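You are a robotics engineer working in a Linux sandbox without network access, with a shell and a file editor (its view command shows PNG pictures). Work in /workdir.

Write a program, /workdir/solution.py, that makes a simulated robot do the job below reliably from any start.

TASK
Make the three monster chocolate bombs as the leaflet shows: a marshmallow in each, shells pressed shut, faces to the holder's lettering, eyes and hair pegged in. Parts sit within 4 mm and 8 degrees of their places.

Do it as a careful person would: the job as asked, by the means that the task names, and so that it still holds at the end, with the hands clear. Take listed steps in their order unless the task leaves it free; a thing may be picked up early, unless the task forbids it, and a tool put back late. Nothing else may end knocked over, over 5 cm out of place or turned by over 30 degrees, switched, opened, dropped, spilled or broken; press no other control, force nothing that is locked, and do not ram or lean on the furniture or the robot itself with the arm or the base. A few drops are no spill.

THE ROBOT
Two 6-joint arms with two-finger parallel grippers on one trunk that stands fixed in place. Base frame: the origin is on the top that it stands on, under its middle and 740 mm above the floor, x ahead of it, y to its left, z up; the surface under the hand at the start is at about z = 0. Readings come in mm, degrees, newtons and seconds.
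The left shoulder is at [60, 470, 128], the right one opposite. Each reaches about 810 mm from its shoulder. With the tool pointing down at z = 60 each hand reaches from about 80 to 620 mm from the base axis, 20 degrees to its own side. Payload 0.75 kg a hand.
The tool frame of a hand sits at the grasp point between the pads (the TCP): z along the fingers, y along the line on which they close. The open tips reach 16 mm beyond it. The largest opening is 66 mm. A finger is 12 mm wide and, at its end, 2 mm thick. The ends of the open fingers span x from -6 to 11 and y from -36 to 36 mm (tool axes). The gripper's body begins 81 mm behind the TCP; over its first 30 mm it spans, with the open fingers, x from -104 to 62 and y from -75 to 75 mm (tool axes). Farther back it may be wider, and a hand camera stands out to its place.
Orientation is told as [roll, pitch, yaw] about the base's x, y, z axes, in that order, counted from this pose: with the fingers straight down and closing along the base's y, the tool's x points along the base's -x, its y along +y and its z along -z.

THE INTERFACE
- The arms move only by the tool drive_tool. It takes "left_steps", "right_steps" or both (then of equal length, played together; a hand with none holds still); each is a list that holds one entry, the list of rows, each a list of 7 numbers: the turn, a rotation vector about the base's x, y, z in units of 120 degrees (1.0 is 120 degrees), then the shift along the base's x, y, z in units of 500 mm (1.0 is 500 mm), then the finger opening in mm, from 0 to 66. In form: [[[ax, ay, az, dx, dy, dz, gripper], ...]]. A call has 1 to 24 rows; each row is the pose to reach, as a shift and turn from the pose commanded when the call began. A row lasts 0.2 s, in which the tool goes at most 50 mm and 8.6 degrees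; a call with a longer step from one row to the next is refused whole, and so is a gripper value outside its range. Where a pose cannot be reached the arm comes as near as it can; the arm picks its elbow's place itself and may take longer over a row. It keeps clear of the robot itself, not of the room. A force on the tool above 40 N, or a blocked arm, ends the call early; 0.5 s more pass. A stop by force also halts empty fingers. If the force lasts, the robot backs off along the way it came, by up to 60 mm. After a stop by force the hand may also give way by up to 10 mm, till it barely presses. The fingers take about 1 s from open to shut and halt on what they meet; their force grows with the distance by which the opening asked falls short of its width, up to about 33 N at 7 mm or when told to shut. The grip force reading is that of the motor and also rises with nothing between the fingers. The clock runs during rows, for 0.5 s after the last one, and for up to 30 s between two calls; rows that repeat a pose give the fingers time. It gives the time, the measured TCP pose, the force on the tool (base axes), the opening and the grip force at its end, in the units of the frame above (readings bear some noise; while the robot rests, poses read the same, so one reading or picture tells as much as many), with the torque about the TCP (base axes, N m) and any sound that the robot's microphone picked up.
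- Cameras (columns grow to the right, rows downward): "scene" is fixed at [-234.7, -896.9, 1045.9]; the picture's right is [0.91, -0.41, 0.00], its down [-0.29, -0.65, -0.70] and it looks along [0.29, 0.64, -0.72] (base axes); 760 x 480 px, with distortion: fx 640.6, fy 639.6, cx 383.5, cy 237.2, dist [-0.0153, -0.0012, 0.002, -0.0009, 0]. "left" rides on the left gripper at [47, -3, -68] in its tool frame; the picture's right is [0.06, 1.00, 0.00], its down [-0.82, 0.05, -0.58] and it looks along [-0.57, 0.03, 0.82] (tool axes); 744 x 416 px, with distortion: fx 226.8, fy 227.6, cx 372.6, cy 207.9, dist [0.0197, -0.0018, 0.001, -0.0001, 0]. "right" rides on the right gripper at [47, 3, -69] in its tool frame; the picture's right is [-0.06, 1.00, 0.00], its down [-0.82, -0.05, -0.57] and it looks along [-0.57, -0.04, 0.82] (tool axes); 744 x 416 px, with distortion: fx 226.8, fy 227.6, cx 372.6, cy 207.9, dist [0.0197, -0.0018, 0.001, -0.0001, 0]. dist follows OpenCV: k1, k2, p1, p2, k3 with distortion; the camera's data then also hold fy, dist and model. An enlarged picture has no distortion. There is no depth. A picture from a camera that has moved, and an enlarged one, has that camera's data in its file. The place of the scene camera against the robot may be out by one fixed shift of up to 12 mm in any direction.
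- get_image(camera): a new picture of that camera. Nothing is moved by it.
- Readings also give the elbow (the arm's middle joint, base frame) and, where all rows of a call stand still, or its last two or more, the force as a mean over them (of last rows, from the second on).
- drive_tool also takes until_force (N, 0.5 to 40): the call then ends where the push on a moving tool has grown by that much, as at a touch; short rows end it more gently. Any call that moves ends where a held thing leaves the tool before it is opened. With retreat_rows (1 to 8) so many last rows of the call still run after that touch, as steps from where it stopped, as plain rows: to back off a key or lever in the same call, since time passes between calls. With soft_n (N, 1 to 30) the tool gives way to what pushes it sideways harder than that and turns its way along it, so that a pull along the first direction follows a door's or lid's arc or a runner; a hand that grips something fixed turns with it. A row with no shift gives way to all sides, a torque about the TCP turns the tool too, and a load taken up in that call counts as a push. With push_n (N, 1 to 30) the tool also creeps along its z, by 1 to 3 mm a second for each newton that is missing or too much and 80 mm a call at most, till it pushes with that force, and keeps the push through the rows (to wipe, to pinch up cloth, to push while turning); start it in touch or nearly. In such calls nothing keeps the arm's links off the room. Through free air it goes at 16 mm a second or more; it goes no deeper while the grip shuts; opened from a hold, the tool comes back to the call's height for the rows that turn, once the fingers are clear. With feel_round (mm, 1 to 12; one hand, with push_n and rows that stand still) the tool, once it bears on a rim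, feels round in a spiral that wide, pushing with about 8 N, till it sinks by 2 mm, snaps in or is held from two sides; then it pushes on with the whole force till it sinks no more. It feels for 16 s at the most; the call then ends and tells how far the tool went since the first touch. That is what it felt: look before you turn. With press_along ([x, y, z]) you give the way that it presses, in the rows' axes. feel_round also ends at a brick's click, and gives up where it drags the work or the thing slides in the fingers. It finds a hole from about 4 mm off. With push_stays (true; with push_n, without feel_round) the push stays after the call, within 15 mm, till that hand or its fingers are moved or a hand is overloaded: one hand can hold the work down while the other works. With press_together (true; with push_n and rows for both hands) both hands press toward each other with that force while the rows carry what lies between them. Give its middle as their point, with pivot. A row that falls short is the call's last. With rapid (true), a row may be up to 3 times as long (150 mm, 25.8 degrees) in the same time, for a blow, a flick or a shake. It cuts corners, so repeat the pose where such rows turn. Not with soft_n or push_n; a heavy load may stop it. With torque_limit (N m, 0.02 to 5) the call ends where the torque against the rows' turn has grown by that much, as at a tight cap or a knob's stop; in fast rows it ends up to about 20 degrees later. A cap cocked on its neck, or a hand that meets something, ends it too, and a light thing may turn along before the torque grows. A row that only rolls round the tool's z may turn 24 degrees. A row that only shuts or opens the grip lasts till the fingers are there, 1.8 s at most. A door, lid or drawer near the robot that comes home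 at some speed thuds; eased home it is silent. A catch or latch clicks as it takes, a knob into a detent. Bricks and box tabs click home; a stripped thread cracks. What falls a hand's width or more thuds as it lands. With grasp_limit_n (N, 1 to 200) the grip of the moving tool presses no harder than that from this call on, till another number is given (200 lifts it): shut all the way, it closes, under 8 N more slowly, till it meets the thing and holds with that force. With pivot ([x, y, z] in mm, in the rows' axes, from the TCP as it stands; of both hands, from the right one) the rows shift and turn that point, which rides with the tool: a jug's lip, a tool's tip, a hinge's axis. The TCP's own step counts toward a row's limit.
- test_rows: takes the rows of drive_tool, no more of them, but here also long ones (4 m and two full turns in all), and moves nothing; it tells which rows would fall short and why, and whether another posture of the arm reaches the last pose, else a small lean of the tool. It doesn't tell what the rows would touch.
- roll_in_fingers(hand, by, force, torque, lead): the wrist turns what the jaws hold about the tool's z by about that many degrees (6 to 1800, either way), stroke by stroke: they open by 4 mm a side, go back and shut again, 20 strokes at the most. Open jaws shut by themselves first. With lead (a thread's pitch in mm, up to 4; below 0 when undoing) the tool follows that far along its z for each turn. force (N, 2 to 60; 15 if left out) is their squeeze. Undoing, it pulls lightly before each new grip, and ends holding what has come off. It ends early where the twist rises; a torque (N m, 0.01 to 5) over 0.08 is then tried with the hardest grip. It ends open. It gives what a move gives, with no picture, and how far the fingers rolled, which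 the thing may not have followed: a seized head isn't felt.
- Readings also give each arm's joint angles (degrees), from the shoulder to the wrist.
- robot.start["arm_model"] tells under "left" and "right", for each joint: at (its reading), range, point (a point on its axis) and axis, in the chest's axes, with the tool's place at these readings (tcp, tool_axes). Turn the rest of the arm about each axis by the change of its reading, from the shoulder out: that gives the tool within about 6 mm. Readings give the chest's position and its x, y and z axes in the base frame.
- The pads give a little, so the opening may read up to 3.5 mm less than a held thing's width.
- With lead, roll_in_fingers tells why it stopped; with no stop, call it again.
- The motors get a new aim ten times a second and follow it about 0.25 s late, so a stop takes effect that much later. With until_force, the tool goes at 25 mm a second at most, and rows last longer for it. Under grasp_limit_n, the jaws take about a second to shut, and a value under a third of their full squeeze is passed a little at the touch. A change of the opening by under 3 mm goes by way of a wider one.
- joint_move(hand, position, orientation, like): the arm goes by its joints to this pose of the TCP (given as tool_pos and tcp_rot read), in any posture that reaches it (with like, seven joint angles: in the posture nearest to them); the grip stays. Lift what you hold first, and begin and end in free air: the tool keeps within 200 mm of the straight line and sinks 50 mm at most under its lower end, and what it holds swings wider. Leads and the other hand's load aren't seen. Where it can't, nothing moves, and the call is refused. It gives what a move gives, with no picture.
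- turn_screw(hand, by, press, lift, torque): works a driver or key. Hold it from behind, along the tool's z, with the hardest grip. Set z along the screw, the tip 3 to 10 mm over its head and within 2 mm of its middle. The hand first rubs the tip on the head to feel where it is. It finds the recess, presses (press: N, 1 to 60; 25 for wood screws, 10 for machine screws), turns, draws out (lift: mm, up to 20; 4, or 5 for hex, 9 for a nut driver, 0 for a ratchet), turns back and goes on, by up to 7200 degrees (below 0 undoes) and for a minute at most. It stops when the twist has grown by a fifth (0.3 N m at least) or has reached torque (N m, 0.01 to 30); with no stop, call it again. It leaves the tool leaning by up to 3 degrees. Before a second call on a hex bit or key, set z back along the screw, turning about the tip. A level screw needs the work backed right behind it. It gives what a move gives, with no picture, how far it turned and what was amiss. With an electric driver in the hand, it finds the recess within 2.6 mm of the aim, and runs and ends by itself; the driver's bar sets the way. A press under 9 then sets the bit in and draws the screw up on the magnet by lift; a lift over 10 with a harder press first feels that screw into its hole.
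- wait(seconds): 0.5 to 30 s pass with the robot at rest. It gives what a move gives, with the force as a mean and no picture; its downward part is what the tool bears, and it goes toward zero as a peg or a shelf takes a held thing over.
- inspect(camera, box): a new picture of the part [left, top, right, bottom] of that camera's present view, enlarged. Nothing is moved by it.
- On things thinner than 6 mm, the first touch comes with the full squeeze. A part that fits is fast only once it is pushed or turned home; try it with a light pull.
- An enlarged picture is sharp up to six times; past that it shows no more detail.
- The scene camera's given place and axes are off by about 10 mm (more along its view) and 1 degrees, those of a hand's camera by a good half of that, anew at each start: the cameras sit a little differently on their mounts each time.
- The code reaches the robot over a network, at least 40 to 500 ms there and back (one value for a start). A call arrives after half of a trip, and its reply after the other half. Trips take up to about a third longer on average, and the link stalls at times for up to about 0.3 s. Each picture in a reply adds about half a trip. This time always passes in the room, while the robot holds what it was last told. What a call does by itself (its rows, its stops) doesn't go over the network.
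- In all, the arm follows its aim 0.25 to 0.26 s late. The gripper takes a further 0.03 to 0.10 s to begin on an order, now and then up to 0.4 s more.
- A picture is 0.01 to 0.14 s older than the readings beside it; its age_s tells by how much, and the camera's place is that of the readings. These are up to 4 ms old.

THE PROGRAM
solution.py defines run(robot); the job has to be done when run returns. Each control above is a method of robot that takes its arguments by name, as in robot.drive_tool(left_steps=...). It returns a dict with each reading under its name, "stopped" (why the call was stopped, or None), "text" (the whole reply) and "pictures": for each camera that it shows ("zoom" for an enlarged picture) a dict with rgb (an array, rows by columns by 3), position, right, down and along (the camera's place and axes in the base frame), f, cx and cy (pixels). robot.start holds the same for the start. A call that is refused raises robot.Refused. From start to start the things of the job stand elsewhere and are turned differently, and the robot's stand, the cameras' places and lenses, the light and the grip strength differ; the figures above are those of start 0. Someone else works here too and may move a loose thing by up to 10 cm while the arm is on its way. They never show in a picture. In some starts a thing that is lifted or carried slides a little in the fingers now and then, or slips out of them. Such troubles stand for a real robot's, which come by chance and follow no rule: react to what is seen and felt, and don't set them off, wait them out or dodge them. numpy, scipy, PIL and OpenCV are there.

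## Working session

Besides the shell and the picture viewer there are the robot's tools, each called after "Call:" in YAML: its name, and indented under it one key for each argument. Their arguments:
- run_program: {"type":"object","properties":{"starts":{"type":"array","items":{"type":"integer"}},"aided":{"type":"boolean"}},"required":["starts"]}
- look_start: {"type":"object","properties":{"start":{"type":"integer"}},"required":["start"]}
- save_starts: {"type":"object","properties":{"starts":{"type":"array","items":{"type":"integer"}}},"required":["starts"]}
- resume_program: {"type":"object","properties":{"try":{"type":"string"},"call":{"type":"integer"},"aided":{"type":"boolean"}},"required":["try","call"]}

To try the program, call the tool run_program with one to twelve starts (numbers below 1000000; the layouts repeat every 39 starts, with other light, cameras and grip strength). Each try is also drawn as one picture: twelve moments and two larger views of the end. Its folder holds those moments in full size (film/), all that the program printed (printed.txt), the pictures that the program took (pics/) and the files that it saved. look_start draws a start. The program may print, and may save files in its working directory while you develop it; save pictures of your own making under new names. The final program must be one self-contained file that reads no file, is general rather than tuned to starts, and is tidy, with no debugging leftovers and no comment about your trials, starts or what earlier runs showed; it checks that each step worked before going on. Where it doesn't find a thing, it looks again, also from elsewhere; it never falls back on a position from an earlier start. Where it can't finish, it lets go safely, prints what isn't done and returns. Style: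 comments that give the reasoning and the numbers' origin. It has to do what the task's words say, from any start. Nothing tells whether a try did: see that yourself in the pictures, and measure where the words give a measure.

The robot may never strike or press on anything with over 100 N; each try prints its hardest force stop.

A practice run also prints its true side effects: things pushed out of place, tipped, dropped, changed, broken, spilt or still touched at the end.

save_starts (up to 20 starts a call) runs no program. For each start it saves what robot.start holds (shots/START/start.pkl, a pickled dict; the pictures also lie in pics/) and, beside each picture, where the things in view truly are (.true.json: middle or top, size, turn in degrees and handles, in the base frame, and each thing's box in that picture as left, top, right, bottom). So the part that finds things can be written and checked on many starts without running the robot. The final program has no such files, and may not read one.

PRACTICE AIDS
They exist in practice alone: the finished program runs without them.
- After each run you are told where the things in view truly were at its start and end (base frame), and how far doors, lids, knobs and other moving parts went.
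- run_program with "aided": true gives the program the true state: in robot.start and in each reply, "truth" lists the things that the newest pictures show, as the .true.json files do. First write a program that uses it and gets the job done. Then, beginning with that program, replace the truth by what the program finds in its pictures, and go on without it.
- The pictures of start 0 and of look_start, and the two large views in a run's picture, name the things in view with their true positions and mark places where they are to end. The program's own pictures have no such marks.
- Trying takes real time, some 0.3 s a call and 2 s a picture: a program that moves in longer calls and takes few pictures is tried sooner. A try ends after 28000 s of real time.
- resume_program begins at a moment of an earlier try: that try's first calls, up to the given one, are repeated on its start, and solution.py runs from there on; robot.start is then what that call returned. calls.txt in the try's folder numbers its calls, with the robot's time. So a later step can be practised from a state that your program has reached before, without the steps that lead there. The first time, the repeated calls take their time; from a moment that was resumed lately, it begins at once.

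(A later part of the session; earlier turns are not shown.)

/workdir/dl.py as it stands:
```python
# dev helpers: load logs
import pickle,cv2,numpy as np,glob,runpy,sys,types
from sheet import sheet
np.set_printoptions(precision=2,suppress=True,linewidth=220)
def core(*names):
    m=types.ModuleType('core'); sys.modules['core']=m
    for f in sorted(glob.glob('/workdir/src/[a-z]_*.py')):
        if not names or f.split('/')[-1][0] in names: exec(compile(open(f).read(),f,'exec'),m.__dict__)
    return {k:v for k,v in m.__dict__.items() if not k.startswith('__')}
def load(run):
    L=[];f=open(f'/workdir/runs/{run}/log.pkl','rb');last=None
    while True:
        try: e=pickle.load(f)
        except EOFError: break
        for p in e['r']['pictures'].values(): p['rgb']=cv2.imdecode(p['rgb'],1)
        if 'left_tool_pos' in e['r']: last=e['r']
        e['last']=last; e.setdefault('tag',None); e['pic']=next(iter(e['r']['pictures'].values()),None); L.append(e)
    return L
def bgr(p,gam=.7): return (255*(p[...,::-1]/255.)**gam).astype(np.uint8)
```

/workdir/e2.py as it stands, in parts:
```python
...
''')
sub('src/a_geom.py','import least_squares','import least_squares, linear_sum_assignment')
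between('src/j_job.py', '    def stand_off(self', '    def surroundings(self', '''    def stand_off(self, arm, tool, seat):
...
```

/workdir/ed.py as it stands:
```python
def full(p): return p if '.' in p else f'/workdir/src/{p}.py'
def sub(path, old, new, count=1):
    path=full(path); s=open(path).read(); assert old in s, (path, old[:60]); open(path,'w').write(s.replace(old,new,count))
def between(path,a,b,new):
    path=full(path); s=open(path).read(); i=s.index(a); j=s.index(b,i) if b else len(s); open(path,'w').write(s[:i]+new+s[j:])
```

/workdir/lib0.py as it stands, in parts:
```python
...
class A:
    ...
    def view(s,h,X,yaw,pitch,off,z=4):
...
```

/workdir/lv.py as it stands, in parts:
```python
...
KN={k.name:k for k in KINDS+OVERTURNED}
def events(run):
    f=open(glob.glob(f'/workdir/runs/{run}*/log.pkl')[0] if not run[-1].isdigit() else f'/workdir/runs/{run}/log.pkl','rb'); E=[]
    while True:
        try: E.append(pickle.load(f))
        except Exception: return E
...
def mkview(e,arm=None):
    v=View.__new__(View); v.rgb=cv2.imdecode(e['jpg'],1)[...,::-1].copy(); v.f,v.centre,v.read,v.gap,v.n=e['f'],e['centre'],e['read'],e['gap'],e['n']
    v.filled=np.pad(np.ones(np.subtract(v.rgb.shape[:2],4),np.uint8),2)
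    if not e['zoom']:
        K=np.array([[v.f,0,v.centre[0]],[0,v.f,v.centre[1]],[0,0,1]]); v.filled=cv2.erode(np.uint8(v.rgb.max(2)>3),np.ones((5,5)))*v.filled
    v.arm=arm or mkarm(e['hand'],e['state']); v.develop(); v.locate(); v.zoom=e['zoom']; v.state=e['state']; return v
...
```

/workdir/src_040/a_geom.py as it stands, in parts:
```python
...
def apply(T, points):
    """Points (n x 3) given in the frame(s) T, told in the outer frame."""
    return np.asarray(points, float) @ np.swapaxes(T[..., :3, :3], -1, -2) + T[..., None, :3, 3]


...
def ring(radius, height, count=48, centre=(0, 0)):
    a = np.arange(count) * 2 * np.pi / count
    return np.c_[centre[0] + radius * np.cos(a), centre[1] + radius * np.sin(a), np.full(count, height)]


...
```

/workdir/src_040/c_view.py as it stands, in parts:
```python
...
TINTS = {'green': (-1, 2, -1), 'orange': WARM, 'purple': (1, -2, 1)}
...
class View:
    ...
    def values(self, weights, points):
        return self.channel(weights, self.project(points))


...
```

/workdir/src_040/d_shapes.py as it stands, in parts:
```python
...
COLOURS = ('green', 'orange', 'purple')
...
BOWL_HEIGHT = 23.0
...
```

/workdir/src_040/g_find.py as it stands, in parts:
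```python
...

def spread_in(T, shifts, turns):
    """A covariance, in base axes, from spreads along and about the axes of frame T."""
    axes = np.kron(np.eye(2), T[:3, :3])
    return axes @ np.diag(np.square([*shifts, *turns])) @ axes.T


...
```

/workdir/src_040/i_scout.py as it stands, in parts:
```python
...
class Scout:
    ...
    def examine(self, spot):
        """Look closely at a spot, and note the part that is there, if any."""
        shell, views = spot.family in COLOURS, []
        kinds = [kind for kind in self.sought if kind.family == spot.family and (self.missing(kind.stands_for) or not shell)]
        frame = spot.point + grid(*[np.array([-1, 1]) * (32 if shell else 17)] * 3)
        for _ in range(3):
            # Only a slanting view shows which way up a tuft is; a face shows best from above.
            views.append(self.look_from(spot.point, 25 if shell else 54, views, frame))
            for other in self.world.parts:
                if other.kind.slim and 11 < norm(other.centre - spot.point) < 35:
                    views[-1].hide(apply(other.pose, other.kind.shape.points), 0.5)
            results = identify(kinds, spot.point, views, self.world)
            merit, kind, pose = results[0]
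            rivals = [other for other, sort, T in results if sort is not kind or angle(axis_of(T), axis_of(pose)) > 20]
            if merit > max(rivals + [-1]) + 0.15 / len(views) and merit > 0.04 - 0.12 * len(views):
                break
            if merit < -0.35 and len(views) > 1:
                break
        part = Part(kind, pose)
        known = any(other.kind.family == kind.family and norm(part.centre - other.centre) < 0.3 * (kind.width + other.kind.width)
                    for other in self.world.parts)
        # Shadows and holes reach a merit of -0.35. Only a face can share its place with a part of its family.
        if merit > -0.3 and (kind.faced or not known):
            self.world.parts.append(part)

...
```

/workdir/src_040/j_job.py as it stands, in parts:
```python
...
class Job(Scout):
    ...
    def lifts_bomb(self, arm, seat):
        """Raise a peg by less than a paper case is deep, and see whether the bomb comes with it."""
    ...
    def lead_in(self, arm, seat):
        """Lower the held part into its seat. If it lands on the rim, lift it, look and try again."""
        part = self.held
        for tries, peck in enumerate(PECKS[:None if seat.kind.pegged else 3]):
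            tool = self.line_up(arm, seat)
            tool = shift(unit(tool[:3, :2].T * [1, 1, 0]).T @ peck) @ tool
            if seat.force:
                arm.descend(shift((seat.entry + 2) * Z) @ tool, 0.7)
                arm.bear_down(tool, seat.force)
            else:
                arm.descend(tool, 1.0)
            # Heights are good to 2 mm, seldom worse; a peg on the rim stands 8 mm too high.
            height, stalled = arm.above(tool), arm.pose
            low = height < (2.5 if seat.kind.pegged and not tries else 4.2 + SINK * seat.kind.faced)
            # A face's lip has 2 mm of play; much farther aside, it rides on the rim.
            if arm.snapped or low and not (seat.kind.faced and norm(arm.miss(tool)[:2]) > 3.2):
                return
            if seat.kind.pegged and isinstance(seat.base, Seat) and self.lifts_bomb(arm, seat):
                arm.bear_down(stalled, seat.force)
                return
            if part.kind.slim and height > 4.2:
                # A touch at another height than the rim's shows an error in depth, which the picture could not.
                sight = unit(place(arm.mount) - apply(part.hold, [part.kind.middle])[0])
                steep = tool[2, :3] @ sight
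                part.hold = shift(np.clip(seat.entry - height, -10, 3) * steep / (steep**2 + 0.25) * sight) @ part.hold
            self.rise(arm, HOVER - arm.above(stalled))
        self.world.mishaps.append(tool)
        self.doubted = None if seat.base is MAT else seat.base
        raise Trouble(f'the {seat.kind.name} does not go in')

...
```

```bash
cd /workdir; sed -n 1,95p src/c_view.py; cat lv.py; cat t67.py | head -30
```

```text
# ---------------------------------------------------------------- pictures and edges

# Channels are weighted sums of log R, G, B, so brightness and colour cast only add a constant.
LIGHT = (0.33, 0.34, 0.33)
DARK = (-0.33, -0.34, -0.33)
WHITE = (1.4, 0, -0.4)
BLUE = (-1, 0, 1)
WARM = (1, 0, -1)
TINTS = {'green': (-1, 2, -1), 'orange': WARM, 'purple': (1, -2, 1)}
# A white part is lighter than the ground where lit and darker where shaded, so any change counts.
ANY = ((0.58, 0, 0), (0, 0.58, 0), (0, 0, 0.58))
LOG_SCALE = 4096


def step_between(inner, outer, channel):
    return norm(inner - outer) if channel is ANY else inner - outer


def finger_section(back, gap):
    """Corners of the +y finger's cross-section, so far behind its 9.8 x 1.4 end, in the tool frame."""
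    return TIP + np.array([[x, gap / 2 + y, -back] for x in (4.9 + 0.204 * back, -4.9 - 0.363 * back)
                           for y in (0.103 * back, 1.43 + 0.444 * back)])


def sample(image, pixels, method=cv2.INTER_LINEAR):
    """Values of an image at an array of pixel positions; 0 outside it."""
    flat = np.clip(pixels, -9, 9999).astype(np.float32).reshape(-1, 2)
    padded = np.r_[flat, np.zeros((-len(flat) % 256 + 256, 2), np.float32)].reshape(-1, 256, 2)
    values = cv2.remap(image, padded, None, method)
    return values.reshape((-1,) + image.shape[2:])[:len(flat)].reshape(pixels.shape[:-1] + image.shape[2:])


class View:
    """A hand camera's picture, free of distortion, and the place that it was taken from."""

    def __init__(self, picture, arm):
        self.rgb, self.f = picture['rgb'], picture['f']
        self.centre = np.array([picture['cx'], picture['cy']])
        self.filled = np.pad(np.ones(np.subtract(self.rgb.shape[:2], 4), np.uint8), 2)
        if 'dist' in picture:
            lens, ideal = (np.array([[self.f, 0, picture['cx']], [0, fy, picture['cy']], [0, 0, 1]])
                           for fy in (picture['fy'], self.f))
            self.rgb, self.filled = (cv2.undistort(image, lens, np.array(picture['dist']), None, ideal)
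                                     for image in (self.rgb, self.filled))
        # Free fingers stand where they were told to, which is surer than their reading.
        self.arm, self.gap = arm, arm.opening if abs(arm.gap - arm.opening) < 1.2 else arm.gap
        # The camera's place tells how the arm has crept since its joints were read.
        creep = twist_between(arm.told.forward(arm.read), camera_pose(picture) @ inverse(arm.told_mount))
        self.read = arm.read + np.linalg.lstsq(arm.told.jacobian(arm.read), creep, rcond=0.005)[0]
        self.develop()
        self.locate()

    def develop(self):
        """Keep the logarithms of the smoothed colours, as short integers to save memory."""
        smooth = cv2.GaussianBlur(self.rgb.astype(np.float32), (0, 0), 0.6 + self.f / 1500)
        self.logs = np.int16(np.log(smooth + 8) * LOG_SCALE)

    def locate(self):
        """Apply the arm's present calibration, and mask what its fingers hide."""
        self.tool = self.arm.forward(self.read + self.arm.zero_error)
        self.pose = self.tool @ self.arm.mount
        self.clear = self.filled.copy()
        # Behind its taper a finger swells toward the camera.
        root = grid([-30, 21], self.gap / 2 + np.array([3, 24]), [-36])
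        knuckle = grid([-30, 31], self.gap / 2 + np.array([3, 60]), [-48, -62])
        for side in (1, -1):
            for piece in (np.r_[finger_section(0, self.gap), finger_section(48, self.gap)],
                          np.r_[finger_section(40, self.gap), root], np.r_[root, knuckle]):
                self.hide(apply(self.tool, piece * [1, side, 1]), 0.5)

    def hide(self, points, margin):
        """Mask the outline of a convex thing, widened by so many mm."""
        outline = cv2.convexHull(np.clip(self.project(points), -9999, 9999).astype(np.int32))
        cv2.fillConvexPoly(self.clear, outline, 0)
        cv2.polylines(self.clear, [outline], True, 0, int(2 * margin * self.f / 90) + 2)

    def channel(self, weights, pixels=None):
        """A channel of the whole picture, or its values at these pixels."""
        logs = self.logs if pixels is None else sample(self.logs, pixels)
        return np.float32(logs) @ (np.float32(weights) / LOG_SCALE)

    def local(self, points):
        return (points - place(self.pose)) @ self.pose[:3, :3]

    def project(self, points):
        local = self.local(np.asarray(points, float))
        return local[..., :2] / np.maximum(local[..., 2:], 2) * self.f + self.centre

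    def sees(self, points):
        return sample(self.clear, self.project(points), cv2.INTER_NEAREST) > 0

    def values(self, weights, points):
        return self.channel(weights, self.project(points))

# log viewer: python3 lv.py RUN n1 n2 ...   (overlays of the fits made on the views numbered so)
from dl import *
globals().update(core())
KN={k.name:k for k in KINDS+OVERTURNED}
def events(run):
    f=open(glob.glob(f'/workdir/runs/{run}*/log.pkl')[0] if not run[-1].isdigit() else f'/workdir/runs/{run}/log.pkl','rb'); E=[]
    while True:
        try: E.append(pickle.load(f))
        except Exception: return E
def mkarm(hand,st):
    a=Arm.__new__(Arm); Chain.__init__(a,hand); a.hand=hand; a.told=Chain(hand)
    a.zero_error,a.base,a.mount,a.told_mount,a.finger_mount,a.aim,a.bias,a.opening=st['arms'][hand=='right'][:8]; return a
def mkview(e,arm=None):
    v=View.__new__(View); v.rgb=cv2.imdecode(e['jpg'],1)[...,::-1].copy(); v.f,v.centre,v.read,v.gap,v.n=e['f'],e['centre'],e['read'],e['gap'],e['n']
    v.filled=np.pad(np.ones(np.subtract(v.rgb.shape[:2],4),np.uint8),2)
    if not e['zoom']:
        K=np.array([[v.f,0,v.centre[0]],[0,v.f,v.centre[1]],[0,0,1]]); v.filled=cv2.erode(np.uint8(v.rgb.max(2)>3),np.ones((5,5)))*v.filled
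    v.arm=arm or mkarm(e['hand'],e['state']); v.develop(); v.locate(); v.zoom=e['zoom']; v.state=e['state']; return v
def mkworld(st):
    W=World(); W.slabs={globals()[k]:T for k,T in st['slabs'].items() if T is not None}
    for n,T,fx in st['parts']: W.parts.append(Part(KN[n],T)); W.parts[-1].fixed=fx
    return W
def overlay(v,items,gam=.7,mask=True):
    im=bgr(v.rgb,gam).copy()
    if mask: im[v.clear==0,0]=np.minimum(im[v.clear==0,0].astype(int)+30,255)
    for sh,T in items:
        for e in sh.edges(v,T,.8):
            for p,w in zip(v.project(apply(T,e.points)),e.weights/np.maximum(e.worth,1e-3)*(abs(e.misfit(T))<.3)): cv2.circle(im,tuple((p*16).astype(int)),22,(0,255,0) if w>.5 else (0,0,255),-1,cv2.LINE_AA,4)
    return im
def show(run,ns,out='v/s1.png',cols=3,scale=.7):
    E=events(run); ims=[]; lab=[]
    for e in E:
        if e['what']=='view' and e['n'] in ns:
            it=[(KN[x['kind']].shape if x['kind'] in KN else globals()[x['kind']],x['pose']) for x in E if x.get('view')==e['n']]+[(KN[x['result'][0][1]].shape,x['result'][0][2]) for x in E if x['what']=='identify' and x['views'][-1]==e['n'] and x['result']]
            ims.append(overlay(mkview(e),it)); lab.append(e['n'])
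    sheet(ims,out,cols,scale,lab)
if __name__=='__main__': show(sys.argv[1],list(map(int,sys.argv[2:])))
from lv import *
def at(run,n):
    E=events(run); e=[e for e in E if e['what']=='plan' and e['n']<=n][-1]; st=e['state']; W=mkworld(st); arms=[mkarm(h,st) for h in('left','right')]
    for a,vals in zip(arms,st['arms']): a.read=vals[9]; a.gap=vals[10]; a.lead=vals[8]
    seats=recipe(W)
    for s,i in zip(seats,st['seats']): s.part=None if i is None else W.parts[i]
    return W,arms,seats
```

```bash
cd /workdir; cat > t98.py <<'E'
from lv import *
rows=[]
for d in sorted(x[5:-8] for x in glob.glob('runs/036*/log.pkl')+glob.glob('runs/039*/log.pkl')+glob.glob('runs/04[012]*/log.pkl')):
    E=events(d); V={e['n']:e for e in E if e['what']=='view'}
    for e in E:
        if e['what']=='identify' and e['family'] in COLOURS and e['result'] and e['result'][0][0]>-.3:
            s,n,T=e['result'][0]; k=KN[n]; v=mkview(V[e['views'][-1]])
            pts=apply(T,ring(26,BOWL_HEIGHT*(not k.faced))); 
            h=[float(np.median(v.values(TINTS[c],pts))) for c in COLOURS]; i=COLOURS.index(k.family)
            rows.append((round(h[i]-max(h[:i]+h[i+1:]),2),round(s,2),d,e['n'],n,np.round(h,2)))
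rows.sort(key=lambda r:r[0]); print(len(rows))
for r in rows[:34]: print(*r)
print(np.sort([r[1] for r in rows if r[0]>0])[:20])
E
python3 t98.py
```

```text
256
-1.6 -0.26 042_start128 564 green bottom shell [ 0.4  2.  -0.4]
-1.59 -0.25 042_start128 461 green bottom shell [ 0.35  1.94 -0.35]
-1.59 -0.25 042_start128 537 green bottom shell [ 0.39  1.98 -0.39]
-1.58 -0.27 042_start128 592 green bottom shell [ 0.34  1.92 -0.34]
-1.57 -0.26 042_start128 514 green bottom shell [ 0.35  1.92 -0.35]
-1.56 -0.25 042_start128 490 green bottom shell [ 0.32  1.88 -0.32]
-1.56 -0.25 042_start128 617 green bottom shell [ 0.35  1.91 -0.35]
-1.55 -0.16 042_start128 485 green bottom shell [ 0.29  1.84 -0.29]
-1.54 -0.26 042_start128 562 green bottom shell [ 0.15  1.68 -0.15]
-1.52 -0.24 042_start128 510 green bottom shell [ 0.21  1.73 -0.21]
-1.52 -0.29 042_start128 590 green bottom shell [ 0.14  1.66 -0.14]
-1.51 -0.27 042_start128 535 green bottom shell [ 0.1   1.61 -0.1 ]
-1.5 -0.25 042_start128 464 green bottom shell [ 0.1   1.61 -0.1 ]
-1.5 -0.25 042_start128 540 green bottom shell [ 0.16  1.66 -0.16]
-1.5 -0.25 042_start128 567 green bottom shell [ 0.16  1.66 -0.16]
-1.5 -0.29 042_start128 615 green bottom shell [ 0.14  1.63 -0.14]
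-1.46 -0.27 042_start128 595 green bottom shell [ 0.    1.47 -0.  ]
-1.45 -0.27 042_start128 620 green bottom shell [ 0.    1.46 -0.  ]
-1.42 -0.29 042_start128 487 green bottom shell [-0.04  1.38  0.04]
0.3 -0.07 040_start116 102 green bottom shell [ 0.73  0.43 -0.73]
0.3 -0.07 042_start128 427 green face shell [ 0.7  0.4 -0.7]
0.36 -0.03 042_start128 718 green face shell [ 0.74  0.39 -0.74]
0.36 0.01 042_start129 99 green bottom shell [ 0.65  0.3  -0.65]
0.38 0.06 040_start121 131 green face shell [ 0.73  0.36 -0.73]
0.38 0.06 041_start127 89 green face shell [ 0.81  0.43 -0.81]
0.38 -0.02 042_start132 140 green face shell [ 0.8   0.42 -0.8 ]
0.39 0.06 041_start128 138 green face shell [ 0.73  0.33 -0.73]
0.39 0.07 042_start128 142 green face shell [ 0.73  0.33 -0.73]
0.41 -0.08 039_start105 131 green face shell [ 0.67  0.26 -0.67]
0.43 -0.04 040_start119 85 green face shell [ 0.82  0.39 -0.82]
0.44 -0.02 041_start125 100 green face shell [ 0.68  0.24 -0.68]
0.44 -0.06 041_start128 132 green bottom shell [ 0.85  0.41 -0.85]
0.45 -0.02 040_start113 130 green face shell [ 0.81  0.36 -0.81]
0.45 -0.09 042_start124 89 green bottom shell [ 0.95  0.5  -0.95]
[-0.29 -0.19 -0.16 -0.15 -0.15 -0.15 -0.15 -0.14 -0.13 -0.13 -0.13 -0.12 -0.11 -0.11 -0.11 -0.11 -0.1  -0.1  -0.1  -0.1 ]
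```

```bash
cd /workdir; python3 - <<'E'
from ed import *
sub('g_find','''def spread_in(T, shifts, turns):''','''def colour_of(shell, view):
    """The strongest tint round a shell's rim. Green looks warm too, by about 0.5."""
    rim = apply(shell.pose, ring(26, 0 if shell.kind.faced else BOWL_HEIGHT))
    return max(COLOURS, key=lambda colour: np.median(view.values(TINTS[colour], rim)) - 0.5 * (colour == 'orange'))


def spread_in(T, shifts, turns):''')
sub('i_scout','''        if merit > -0.3 and (kind.faced or not known):
''','''        if merit > -0.3 and (kind.faced or not known) and (kind.slim or colour_of(part, views[-1]) == kind.family):
''')
sub('j_job','''                return
            if seat.kind.pegged and isinstance(seat.base, Seat) and self.lifts_bomb(arm, seat):''','''                return
            if low:
                # The fingertips may have caught the bottom shell too, so from now on this is the place to go back to.
                self.taken_at = stalled
            if seat.kind.pegged and isinstance(seat.base, Seat) and self.lifts_bomb(arm, seat):''')
E
sed -i 's/^            pts=apply.*/            pts=apply(T,ring(26,BOWL_HEIGHT*(not k.faced)))/; s/h=\[float(np.median(v.values(TINTS\[c\],pts))) for c in COLOURS\]/h=[float(np.median(v.values(TINTS[c],pts)))-.5*(c=="orange") for c in COLOURS]/; s/rows\[:34\]/rows[17:25]/' t98.py; python3 t98.py; ./mk.sh; cat mk.sh; cat dl.py | head -20
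```

```text
256
-0.95 -0.27 042_start128 620 green bottom shell [ 0.    0.96 -0.  ]
-0.92 -0.29 042_start128 487 green bottom shell [-0.04  0.88  0.04]
0.18 -0.03 039_start111 139 orange bottom shell [-0.23  0.41  0.23]
0.43 -0.03 042_start129 95 orange face shell [-0.25  0.68  0.25]
0.48 -0.08 039_start107 97 orange bottom shell [-0.15  0.62  0.15]
0.56 0.09 040_start120 129 orange face shell [-0.21  0.76  0.21]
0.56 -0.01 041_start126 85 orange bottom shell [-0.08  0.65  0.08]
0.59 0.03 042_start129 93 orange bottom shell [-0.12  0.72  0.12]
[-0.29 -0.19 -0.16 -0.15 -0.15 -0.15 -0.15 -0.14 -0.13 -0.13 -0.13 -0.12 -0.11 -0.11 -0.11 -0.11 -0.1  -0.1  -0.1  -0.1 ]
2362 solution.py
#!/bin/bash
cd /workdir; cat src/[a-z]_*.py $([ "$1" = final ] || echo src/dev_log.py) $2 > solution.py; python3 -c "import ast;ast.parse(open('solution.py').read())"; wc -l solution.py
# dev helpers: load logs
import pickle,cv2,numpy as np,glob,runpy,sys,types
from sheet import sheet
np.set_printoptions(precision=2,suppress=True,linewidth=220)
def core(*names):
    m=types.ModuleType('core'); sys.modules['core']=m
    for f in sorted(glob.glob('/workdir/src/[a-z]_*.py')):
        if not names or f.split('/')[-1][0] in names: exec(compile(open(f).read(),f,'exec'),m.__dict__)
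    return {k:v for k,v in m.__dict__.items() if not k.startswith('__')}
def load(run):
    L=[];f=open(f'/workdir/runs/{run}/log.pkl','rb');last=None
    while True:
        try: e=pickle.load(f)
        except EOFError: break
        for p in e['r']['pictures'].values(): p['rgb']=cv2.imdecode(p['rgb'],1)
        if 'left_tool_pos' in e['r']: last=e['r']
        e['last']=last; e.setdefault('tag',None); e['pic']=next(iter(e['r']['pictures'].values()),None); L.append(e)
    return L
def bgr(p,gam=.7): return (255*(p[...,::-1]/255.)**gam).astype(np.uint8)
```

```bash
cd /workdir; python3 - <<'E'
from ed import *
sub('g_find','''"""The strongest tint round a shell's rim. Green looks warm too, by about 0.5."""''','''"""The strongest tint round a shell's rim. Green looks somewhat warm too, so orange has a handicap."""''')
sub('g_find',"- 0.5 * (colour == 'orange'))","- 0.2 * (colour == 'orange'))")
E
sed -n 95,240p src/c_view.py; cat src/e_calib.py
```

```text
class Edges:
    """Model points, each paired with the edge that a picture shows nearest to it.

    An edge and the camera span a plane, on which the model point ought to lie. planes holds
    their normals in the camera's frame, so a misfit comes out in mm at the thing itself.
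    """

    def __init__(self, view, T, points, outward, weights, channel, reach, mask=None):
        world = apply(T, points)
        pixels, depth = view.project(world), np.maximum(view.local(world)[:, 2], 2)
        spacing = np.maximum(reach * view.f / depth / 8, 0.5 + view.f / 2000)
        stations = np.arange(-10, 11)
        lines = pixels[:, None] + (spacing[:, None] * stations)[..., None] * outward[:, None]
        beside = (outward[:, ::-1] * [1, -1])[:, None] * (1 + view.f / 1000)
        profile = sum(view.channel(channel, lines + k * beside) for k in (-1, 0, 1)) / 3
        shown = sample(view.clear if mask is None else mask, lines, cv2.INTER_NEAREST) > 0
        drop = step_between(profile[:, :-2], profile[:, 2:], channel) * shown[:, :-2] * shown[:, 2:]
        peak = (drop[:, 1:-1] >= drop[:, :-2]) & (drop[:, 1:-1] >= drop[:, 2:])
        nearness = np.exp(-0.5 * (stations[2:-2] * (spacing * depth / view.f)[:, None] / (0.7 * reach)) ** 2)
        best = np.argmax(np.sqrt(np.maximum(drop[:, 1:-1], 0)) * peak * nearness, 1)
        before, at, after = (drop[np.arange(len(best)), best + k] for k in range(3))
        offset = best - 8 + np.clip((before - after) / np.minimum(2 * (before - 2 * at + after), -1e-9), -0.5, 0.5)
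        found = (pixels + (offset * spacing)[:, None] * outward - view.centre) / view.f
        planes = np.c_[outward, -(outward * found).sum(1)]
        keep = shown[:, 8:13].all(1) & (depth > 15)
        self.view, self.points, self.planes = view, points[keep], unit(planes[keep])
        self.worth = weights[keep]
        # A step of 2 % in the channel is grain; from 8 % on it is a sure edge.
        self.weights = self.worth * np.clip((at[keep] - 0.02) / 0.06, 0, 1)

    def misfit(self, T, camera=None):
        camera = self.view.pose if camera is None else camera
        return (((apply(T, self.points) - place(camera)) @ camera[:3, :3]) * self.planes).sum(1)


def along_line(view, T, line, spacing):
    """Evenly spaced points of a model's polyline, with its left-hand normals in the picture."""
    pixels = view.project(apply(T, line))
    length = np.r_[0, np.cumsum(norm(np.diff(line, axis=0)) + 1e-9)]
    stations = np.arange(spacing / 2, length[-1], spacing)
    piece = np.searchsorted(length, stations) - 1
    points = np.array([np.interp(stations, length, column) for column in line.T]).T
    return points, unit(np.diff(pixels, axis=0))[piece][:, ::-1] * [1, -1]


class Shape:
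    """A thing as convex pieces, which give its outline, and marks drawn on it.

    A mark is (polyline, channel, weight, facing): seen from where facing points, the line runs
    clockwise round the area that is the stronger in that channel. With no facing it lies on a
    ball about the origin. A weight, and the trust in the outline, may be a function of the
    points and the camera's place.
    """

    def __init__(self, pieces, channel, spacing, marks=(), trust=1.0):
        self.pieces, self.channel, self.spacing, self.marks = pieces, channel, spacing, marks
        self.trust = trust
        self.points = np.concatenate(pieces)

    def outline(self, view, T):
        hulls = [piece[cv2.convexHull(np.float32(view.project(apply(T, piece))), returnPoints=False)[:, 0]]
                 for piece in self.pieces]
        corners = [view.project(apply(T, hull)) for hull in hulls]
        found = []
        for i, hull in enumerate(hulls):
            points, outward = along_line(view, T, np.r_[hull, hull[:1]], self.spacing)
            pixels, free = view.project(apply(T, points)), np.ones(len(points), bool)
            for other in corners[:i] + corners[i + 1:]:
                sides = unit(np.roll(other, -1, 0) - other)[:, ::-1] * [1, -1]
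                free &= ((pixels[:, None] - other) * sides).sum(2).max(1) > 2
            found.append((points[free], outward[free]))
        return [np.concatenate(part) for part in zip(*found)]

    def lines(self, view, T):
        """The edges that this view should show: points, outward normals, weights and channel."""
        eye = apply(inverse(T), [place(view.pose)])[0]
        found = [(*self.outline(view, T), self.trust, self.channel)]
        for line, channel, weight, facing in self.marks:
            spacing = min(self.spacing, norm(np.diff(line, axis=0)).sum() / 20)
            points, outward = along_line(view, T, line, spacing)
            seen = angle(points if facing is None else facing, eye - points) < 72
            if seen.any():
                found.append((points[seen], outward[seen], weight, channel))
        return [(points, outward, weight(points, eye) if callable(weight) else np.full(len(points), weight), channel)
                for points, outward, weight, channel in found]

    def edges(self, view, T, reach):
        return [Edges(view, T, *line, reach) for line in self.lines(view, T)]


def fit(shape, T, views, reaches, spread, prior=None, slack=0.0):
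    """Pull pose T onto the edges in the views. Returns the pose and the share of edges that agree.

    spread is how far the pose may plausibly lie from the prior (three shifts and three turns in
    base axes, or a 6 x 6 covariance). Each view before the last may be off by slack mm.
    """
    prior = T if prior is None else prior
    count = 6 + 3 * (len(views) - 1)
    stiffness = np.eye(count) / max(slack, 0.01) ** 2
    stiffness[:6, :6] = np.diag(1 / np.square(spread)) if np.ndim(spread) == 1 else np.linalg.inv(spread)
    offsets, agreement = np.zeros((len(views), 3)), 0.0
    for reach in reaches:
        found = [(i, edges) for i, view in enumerate(views) for edges in shape.edges(view, shift(offsets[i]) @ T, reach)]
        weights, worth = (np.concatenate([getattr(edges, name) for _, edges in found]) for name in ('weights', 'worth'))
        if weights.sum() < 6:
            return T, 0.0
        for _ in range(4):
            misfit = np.concatenate([edges.misfit(shift(offsets[i]) @ T) for i, edges in found])
            rows = []
            for i, edges in found:
                normals = edges.planes @ edges.view.pose[:3, :3].T
                rows.append(np.c_[leverage(edges.points @ T[:3, :3].T, normals), np.kron(np.eye(len(views))[i, :-1], normals)])
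            J = np.concatenate(rows)
            # An edge point is good to about 0.25 mm; those far from the rest count little.
            pull = weights / (1 + (misfit / (0.3 * reach)) ** 2) / (0.25**2 + (0.2 * reach) ** 2)
            state = np.r_[twist_between(prior, T), offsets[:-1].ravel()]
            step = -np.linalg.solve(J.T @ (J * pull[:, None]) + stiffness, J.T @ (pull * misfit) + stiffness @ state)
            T = nudged(T, step[:6])
            offsets[:-1] += step[6:].reshape(-1, 3)
        agreement = (weights / (1 + (misfit / (0.35 * reach)) ** 4)).sum() / worth.sum()
    return T, agreement


def contrast(shape, T, view, shifts, width):
    """For each shift of pose T: how strongly the picture steps across the model's edges.

    Returns the sum over the edge points in view and their count; width is the tolerance in mm.
    """
    total, count = np.zeros((2, len(shifts)))
    for points, outward, weights, channel in shape.lines(view, T):
        world = apply(T, points)
        across = outward * (width * view.f / np.maximum(view.local(world)[:, 2:], 15))
        pixels = view.project(world + shifts[:, None])
        shown = weights * np.minimum(*(sample(view.clear, pixels + k * across, cv2.INTER_NEAREST) for k in (-1, 1)))
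        step = step_between(*(view.channel(channel, pixels + k * across) for k in (-1, 1)), channel)
        total, count = total + (np.tanh(step / 0.25) * shown).sum(1), count + shown.sum(1)
    return np.array([total, count])

# ---------------------------------------------------------------- calibration

def finger_edges(view, reach):
    """The outline of both fingers' ends, matched in an enlarged picture."""
    end, back = finger_section(0, view.gap), finger_section(34, view.gap)
    outline = np.array([back[2], end[2], end[0], end[1], back[1]])
    found = []
    for line in (outline, outline[::-1] * [1, -1, 1]):
        points, outward = along_line(view, view.tool, line, 1.6)
        found.append(Edges(view, view.tool, points, outward, np.ones(len(points)), DARK, reach, mask=view.filled))
    return found


def find_mount(arm, views):
    """Find the camera's true place on the hand from the fingers, seen at two openings."""
    def pull(mount, reaches):
        for reach in reaches:
            arm.mount = mount
            for view in views:
                view.locate()
            found = [edges for view in views for edges in finger_edges(view, reach)]

            def misfits(twist):
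                camera = nudged(mount, twist)
                away = rotation_between(arm.told_mount, camera)
                return np.concatenate([e.misfit(np.eye(4), camera) * e.weights for e in found] + [0.2 * away])
            result = least_squares(misfits, np.zeros(6), loss='cauchy', f_scale=0.15 * reach)
            mount = nudged(mount, result.x)
        weights = np.concatenate([edges.weights for edges in found])
        return mount, np.mean(weights * (abs(result.fun[:-3]) < 0.15))

    # The mount can be 15 mm off, beyond the reach of the edge search: try shifts for contrast first.
    shifts = grid(*[np.arange(-18, 18.1, 1.5)] * 3)
    contrast = np.zeros(len(shifts))
    for view in views:
        end, back = finger_section(0, view.gap), finger_section(20, view.gap)
        rim = np.array([back[2], (back[2] + end[2]) / 2, end[2], end[0], (end[1] + back[1]) / 2, back[1]])
        away = np.array([[-1, -1, 0], [-1, -1, 0], [0, -1, 0.3], [1, -0.5, 1], [1.5, 1, 0], [1.5, 1, 0]])
        for side in (1, -1):
            outer, inner = (view.values(LIGHT, apply(view.tool, (rim + k * away) * [1, side, 1] - shifts[:, None]))
                            for k in (1.2, -1.2))
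            contrast += np.clip((outer - inner) * (inner > 0), -0.2, 0.5).sum(1)
    arm.mount, agreement = pull(shift(shifts[np.argmax(contrast)]) @ arm.mount, (3, 2, 1.2, 0.7, 0.5))
    arm.finger_mount = arm.mount
    for view in views:
        view.locate()
    return agreement



def holder_score(view, T):
    """How much each of the poses T looks like a dark plate with three pale cases on the blue mat."""
    plate = np.r_[grid([-122, -42, 42, 122], [-25, 0, 25], [0]), grid([-120, -100, 100, 120], [-42, 42], [0])]
    floors = np.concatenate([ring(13, 0, 4, centre) for centre in CASES])
    around = np.r_[grid(np.arange(-120, 121, 40), [-60, 60], [-6]), grid([-140, 140], [-35, 0, 35], [-6])]
    light, blue, shares = [], [], []
    for points in (plate, floors, around):
        pixels = view.project(apply(T, points))
        shown = sample(view.clear, pixels, cv2.INTER_NEAREST)
        shares.append(shown.mean(1))
        for means, channel in ((light, LIGHT), (blue, BLUE)):
            means.append((view.channel(channel, pixels) * shown).sum(1) / np.maximum(shown.sum(1), 1))
    share = np.min(shares, 0)
    return share * (share > 0.4) * (np.minimum(light[1] - light[0], 1) + 2 * (blue[2] - np.maximum(blue[0], blue[1])))


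def flat_poses(T, shifts, turns):
    """T moved along the table and turned about the vertical, in all combinations."""
    steps = grid(shifts[0], shifts[1], [0], turns)
    return shift(place(T) + steps[:, :3]) @ turn(Z, steps[:, 3] + heading(T[:3, 0]))


def match_holder(view, T):
    """The holder's edges in a view whose camera may still be some cm off; None if they are not there."""
    poses = flat_poses(T, [np.arange(-48, 49, 4)] * 2, np.arange(-12, 13, 3))
    scores = holder_score(view, poses)
    T, agreement = fit(HOLDER, poses[scores.argmax()], [view], (10, 6, 4, 2, 1.5), [20, 20, 10, 3, 3, 5])
    edges = HOLDER.edges(view, T, 1.5)[0]
    return edges if scores.max() > 0.4 and agreement > 0.7 and edges.weights.sum() > 25 else None


def adjust(arms, poses, matches, reach):
    """Fit the arms' errors and the places of the slabs in poses to matches, a list of (shape, Edges).

    An arm has six zero errors and six each for base and mount; a slab has x, y and yaw.
    The spreads say how large each may plausibly be.
    """
    shapes = list(poses)
    spread = np.concatenate([[2.5] * 6 + [1.5] * 3 + [0.4] * 3 + [0.25] * 3 + [0.15] * 3] * len(arms) + [[50, 50, 20]] * len(shapes))
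    for _ in range(4):
        normal = np.diag(1 / spread**2)
        errors = [np.r_[arm.zero_error, twist_between(arm.told.base, arm.base), twist_between(arm.finger_mount, arm.mount)]
                  for arm in arms]
        slope = normal @ np.r_[np.ravel(errors), np.zeros(3 * len(shapes))]
        for shape, edges in matches:
            view, T, arm = edges.view, poses[shape], edges.view.arm
            q = view.read + arm.zero_error
            tool = arm.forward(q)
            camera = tool @ arm.mount
            points, normals = apply(T, edges.points), edges.planes @ camera[:3, :3].T
            at_camera, at_base, at_slab = (leverage(points - place(F), normals) for F in (camera, arm.base, T))
            J = np.zeros((len(points), len(spread)))
            first, last = 18 * arms.index(arm), 18 * len(arms) + 3 * shapes.index(shape)
            J[:, first:first + 18] = -np.c_[at_camera @ arm.jacobian(q, place(camera)), at_base,
                                            at_camera @ np.kron(np.eye(2), tool[:3, :3])]
            J[:, last:last + 3] = at_slab[:, [0, 1, 5]]
            # Edges are found to half a pixel, so the far ones tell less.
            grain = 0.3 + norm(points - place(camera)) / 450
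            misfit = edges.misfit(T, camera)
            pull = edges.weights / (1 + (misfit / (reach * grain)) ** 2) / grain**2
            normal, slope = normal + J.T @ (J * pull[:, None]), slope + J.T @ (pull * misfit)
        steps = -np.linalg.solve(normal, slope)
        for arm, (zero, base, mount) in zip(arms, steps[:18 * len(arms)].reshape(-1, 3, 6)):
            arm.zero_error, arm.base, arm.mount = arm.zero_error + zero, nudged(arm.base, base), nudged(arm.mount, mount)
        for shape, (x, y, yaw) in zip(shapes, steps[18 * len(arms):].reshape(-1, 3)):
            poses[shape] = nudged(poses[shape], np.array([x, y, 0, 0, 0, yaw]))


def tighten(arms, poses, views, reaches):
    """Match all slabs in all views and adjust, with an ever shorter reach."""
    for reach in reaches:
        for view in views:
            view.locate()
        matches = [(shape, shape.edges(view, T, reach)[0]) for shape, T in poses.items() for view in views]
        adjust(arms, poses, [match for match in matches if match[1].weights.sum() > 4], reach / 3)
    for view in views:
        view.locate()


def search(shape, T, views, shifts, turns, width, pivot=(0, 0, 0)):
    """The best of the poses T, shifted along the table and turned about the vertical, and its score."""
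    shifts = grid(*shifts, [0])
    poses = [nudged(T @ shift(pivot), np.r_[0, 0, 0, 0, 0, yaw]) @ shift(np.negative(pivot)) for yaw in turns]
    sums = np.array([sum(contrast(shape, pose, view, shifts, width) for view in views) for pose in poses])
    scores = sums[:, 0] / np.maximum(sums[:, 1], 0.5 * sums[:, 1].max() + 1)
    i, k = np.unravel_index(scores.argmax(), scores.shape)
    return shift(shifts[k]) @ poses[i], scores.max()


def find_board(mat, views):
    """The wooden board is the one large warm patch on the blue mat; its edges and holes then tell the rest."""
    xs, ys = np.arange(-150, 151, 10), np.arange(-370, 371, 10)
    points = apply(mat, grid(xs, ys, [BOARD.size[2]]))
    shown = np.array([view.sees(points) * (angle(place(view.pose) - points, Z) < 60) for view in views])
    warmth = (np.array([view.values(WARM, points) for view in views]) * shown).sum(0) / (shown.sum(0) + 0.01)
    middle = points[cv2.blur(warmth.reshape(len(xs), len(ys)), (11, 11), borderType=cv2.BORDER_CONSTANT).argmax()]
    T, _ = search(BOARD, shift(middle), views[::2], [np.arange(-20, 21, 5)] * 2, np.arange(-90, 90, 5), 5)
    return search(BOARD, T, views[::2], [np.arange(-6, 7, 2)] * 2, grid([0, 90], np.arange(-4, 5, 2)).sum(1), 2.5)[0]


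def lettering_forward(T, views):
    """The holder's pose, turned round if need be so that its white lettering lies on the -y side."""
    strips = apply(T @ turn(Z, [0, 180]), grid(np.arange(-72, 73, 2), np.arange(-47, -36, 2), [0]))
    lead = 0
    for view in views:
        shown = view.sees(strips).all(0) * (angle(place(view.pose) - place(T), Z) < 35)
        lead += np.subtract(*view.values(LIGHT, strips))[shown].sum()
    return T if lead > 0 else T @ turn(Z, 180)
```

```bash
cd /workdir; python3 - <<'E'
import re,glob
for f in sorted(glob.glob('src/[a-z]_*.py')):
    s=open(f).read()
    if not f.endswith('a_geom.py'): s='\n\n'+s.lstrip('\n')
    s=re.sub(r'\n{4,}','\n\n\n',s).rstrip('\n')+'\n'
    open(f,'w').write(s)
E
./mk.sh final; python3 - <<'E'
import ast,re,collections
s=open('/workdir/solution.py').read(); t=ast.parse(s)
names=collections.Counter(n.id for n in ast.walk(t) if isinstance(n,ast.Name) and isinstance(n.ctx,ast.Load))
attrs=collections.Counter(n.attr for n in ast.walk(t) if isinstance(n,ast.Attribute) and isinstance(n.ctx,ast.Load))
for n in ast.walk(t):
    if isinstance(n,(ast.FunctionDef,ast.ClassDef)) and not n.name.startswith('__') and not names[n.name] and not attrs[n.name]: print('unused def',n.name)
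    if isinstance(n,ast.Name) and isinstance(n.ctx,ast.Store) and not names[n.id] and n.id!='_': print('unused name',n.id,n.lineno)
    if isinstance(n,ast.Attribute) and isinstance(n.ctx,ast.Store) and not attrs[n.attr]: print('unused attr',n.attr,n.lineno)
for f in ast.walk(t):
    if isinstance(f,ast.FunctionDef):
        loads={n.id for n in ast.walk(f) if isinstance(n,ast.Name) and isinstance(n.ctx,ast.Load)}
        for a in f.args.args:
            if a.arg not in loads and a.arg!='self': print('unused arg',f.name,a.arg)
        for n in ast.walk(f):
            if isinstance(n,ast.Name) and isinstance(n.ctx,ast.Store) and n.id not in loads and n.id!='_': print('unused local',f.name,n.id)
print(max(map(len,s.split('\n'))), sum(len(l)>130 for l in s.split('\n')), re.findall(r'\n{4,}',s))
E
./mk.sh; du -sh runs; df -h . | tail -1
```

```text
2243 solution.py
unused def rectangle
unused def run
unused local turn_face row
unused local turn_face row
142 11 []
2363 solution.py
5.0G	runs
/dev/vda        252G  6.8G   75G   9% /
```

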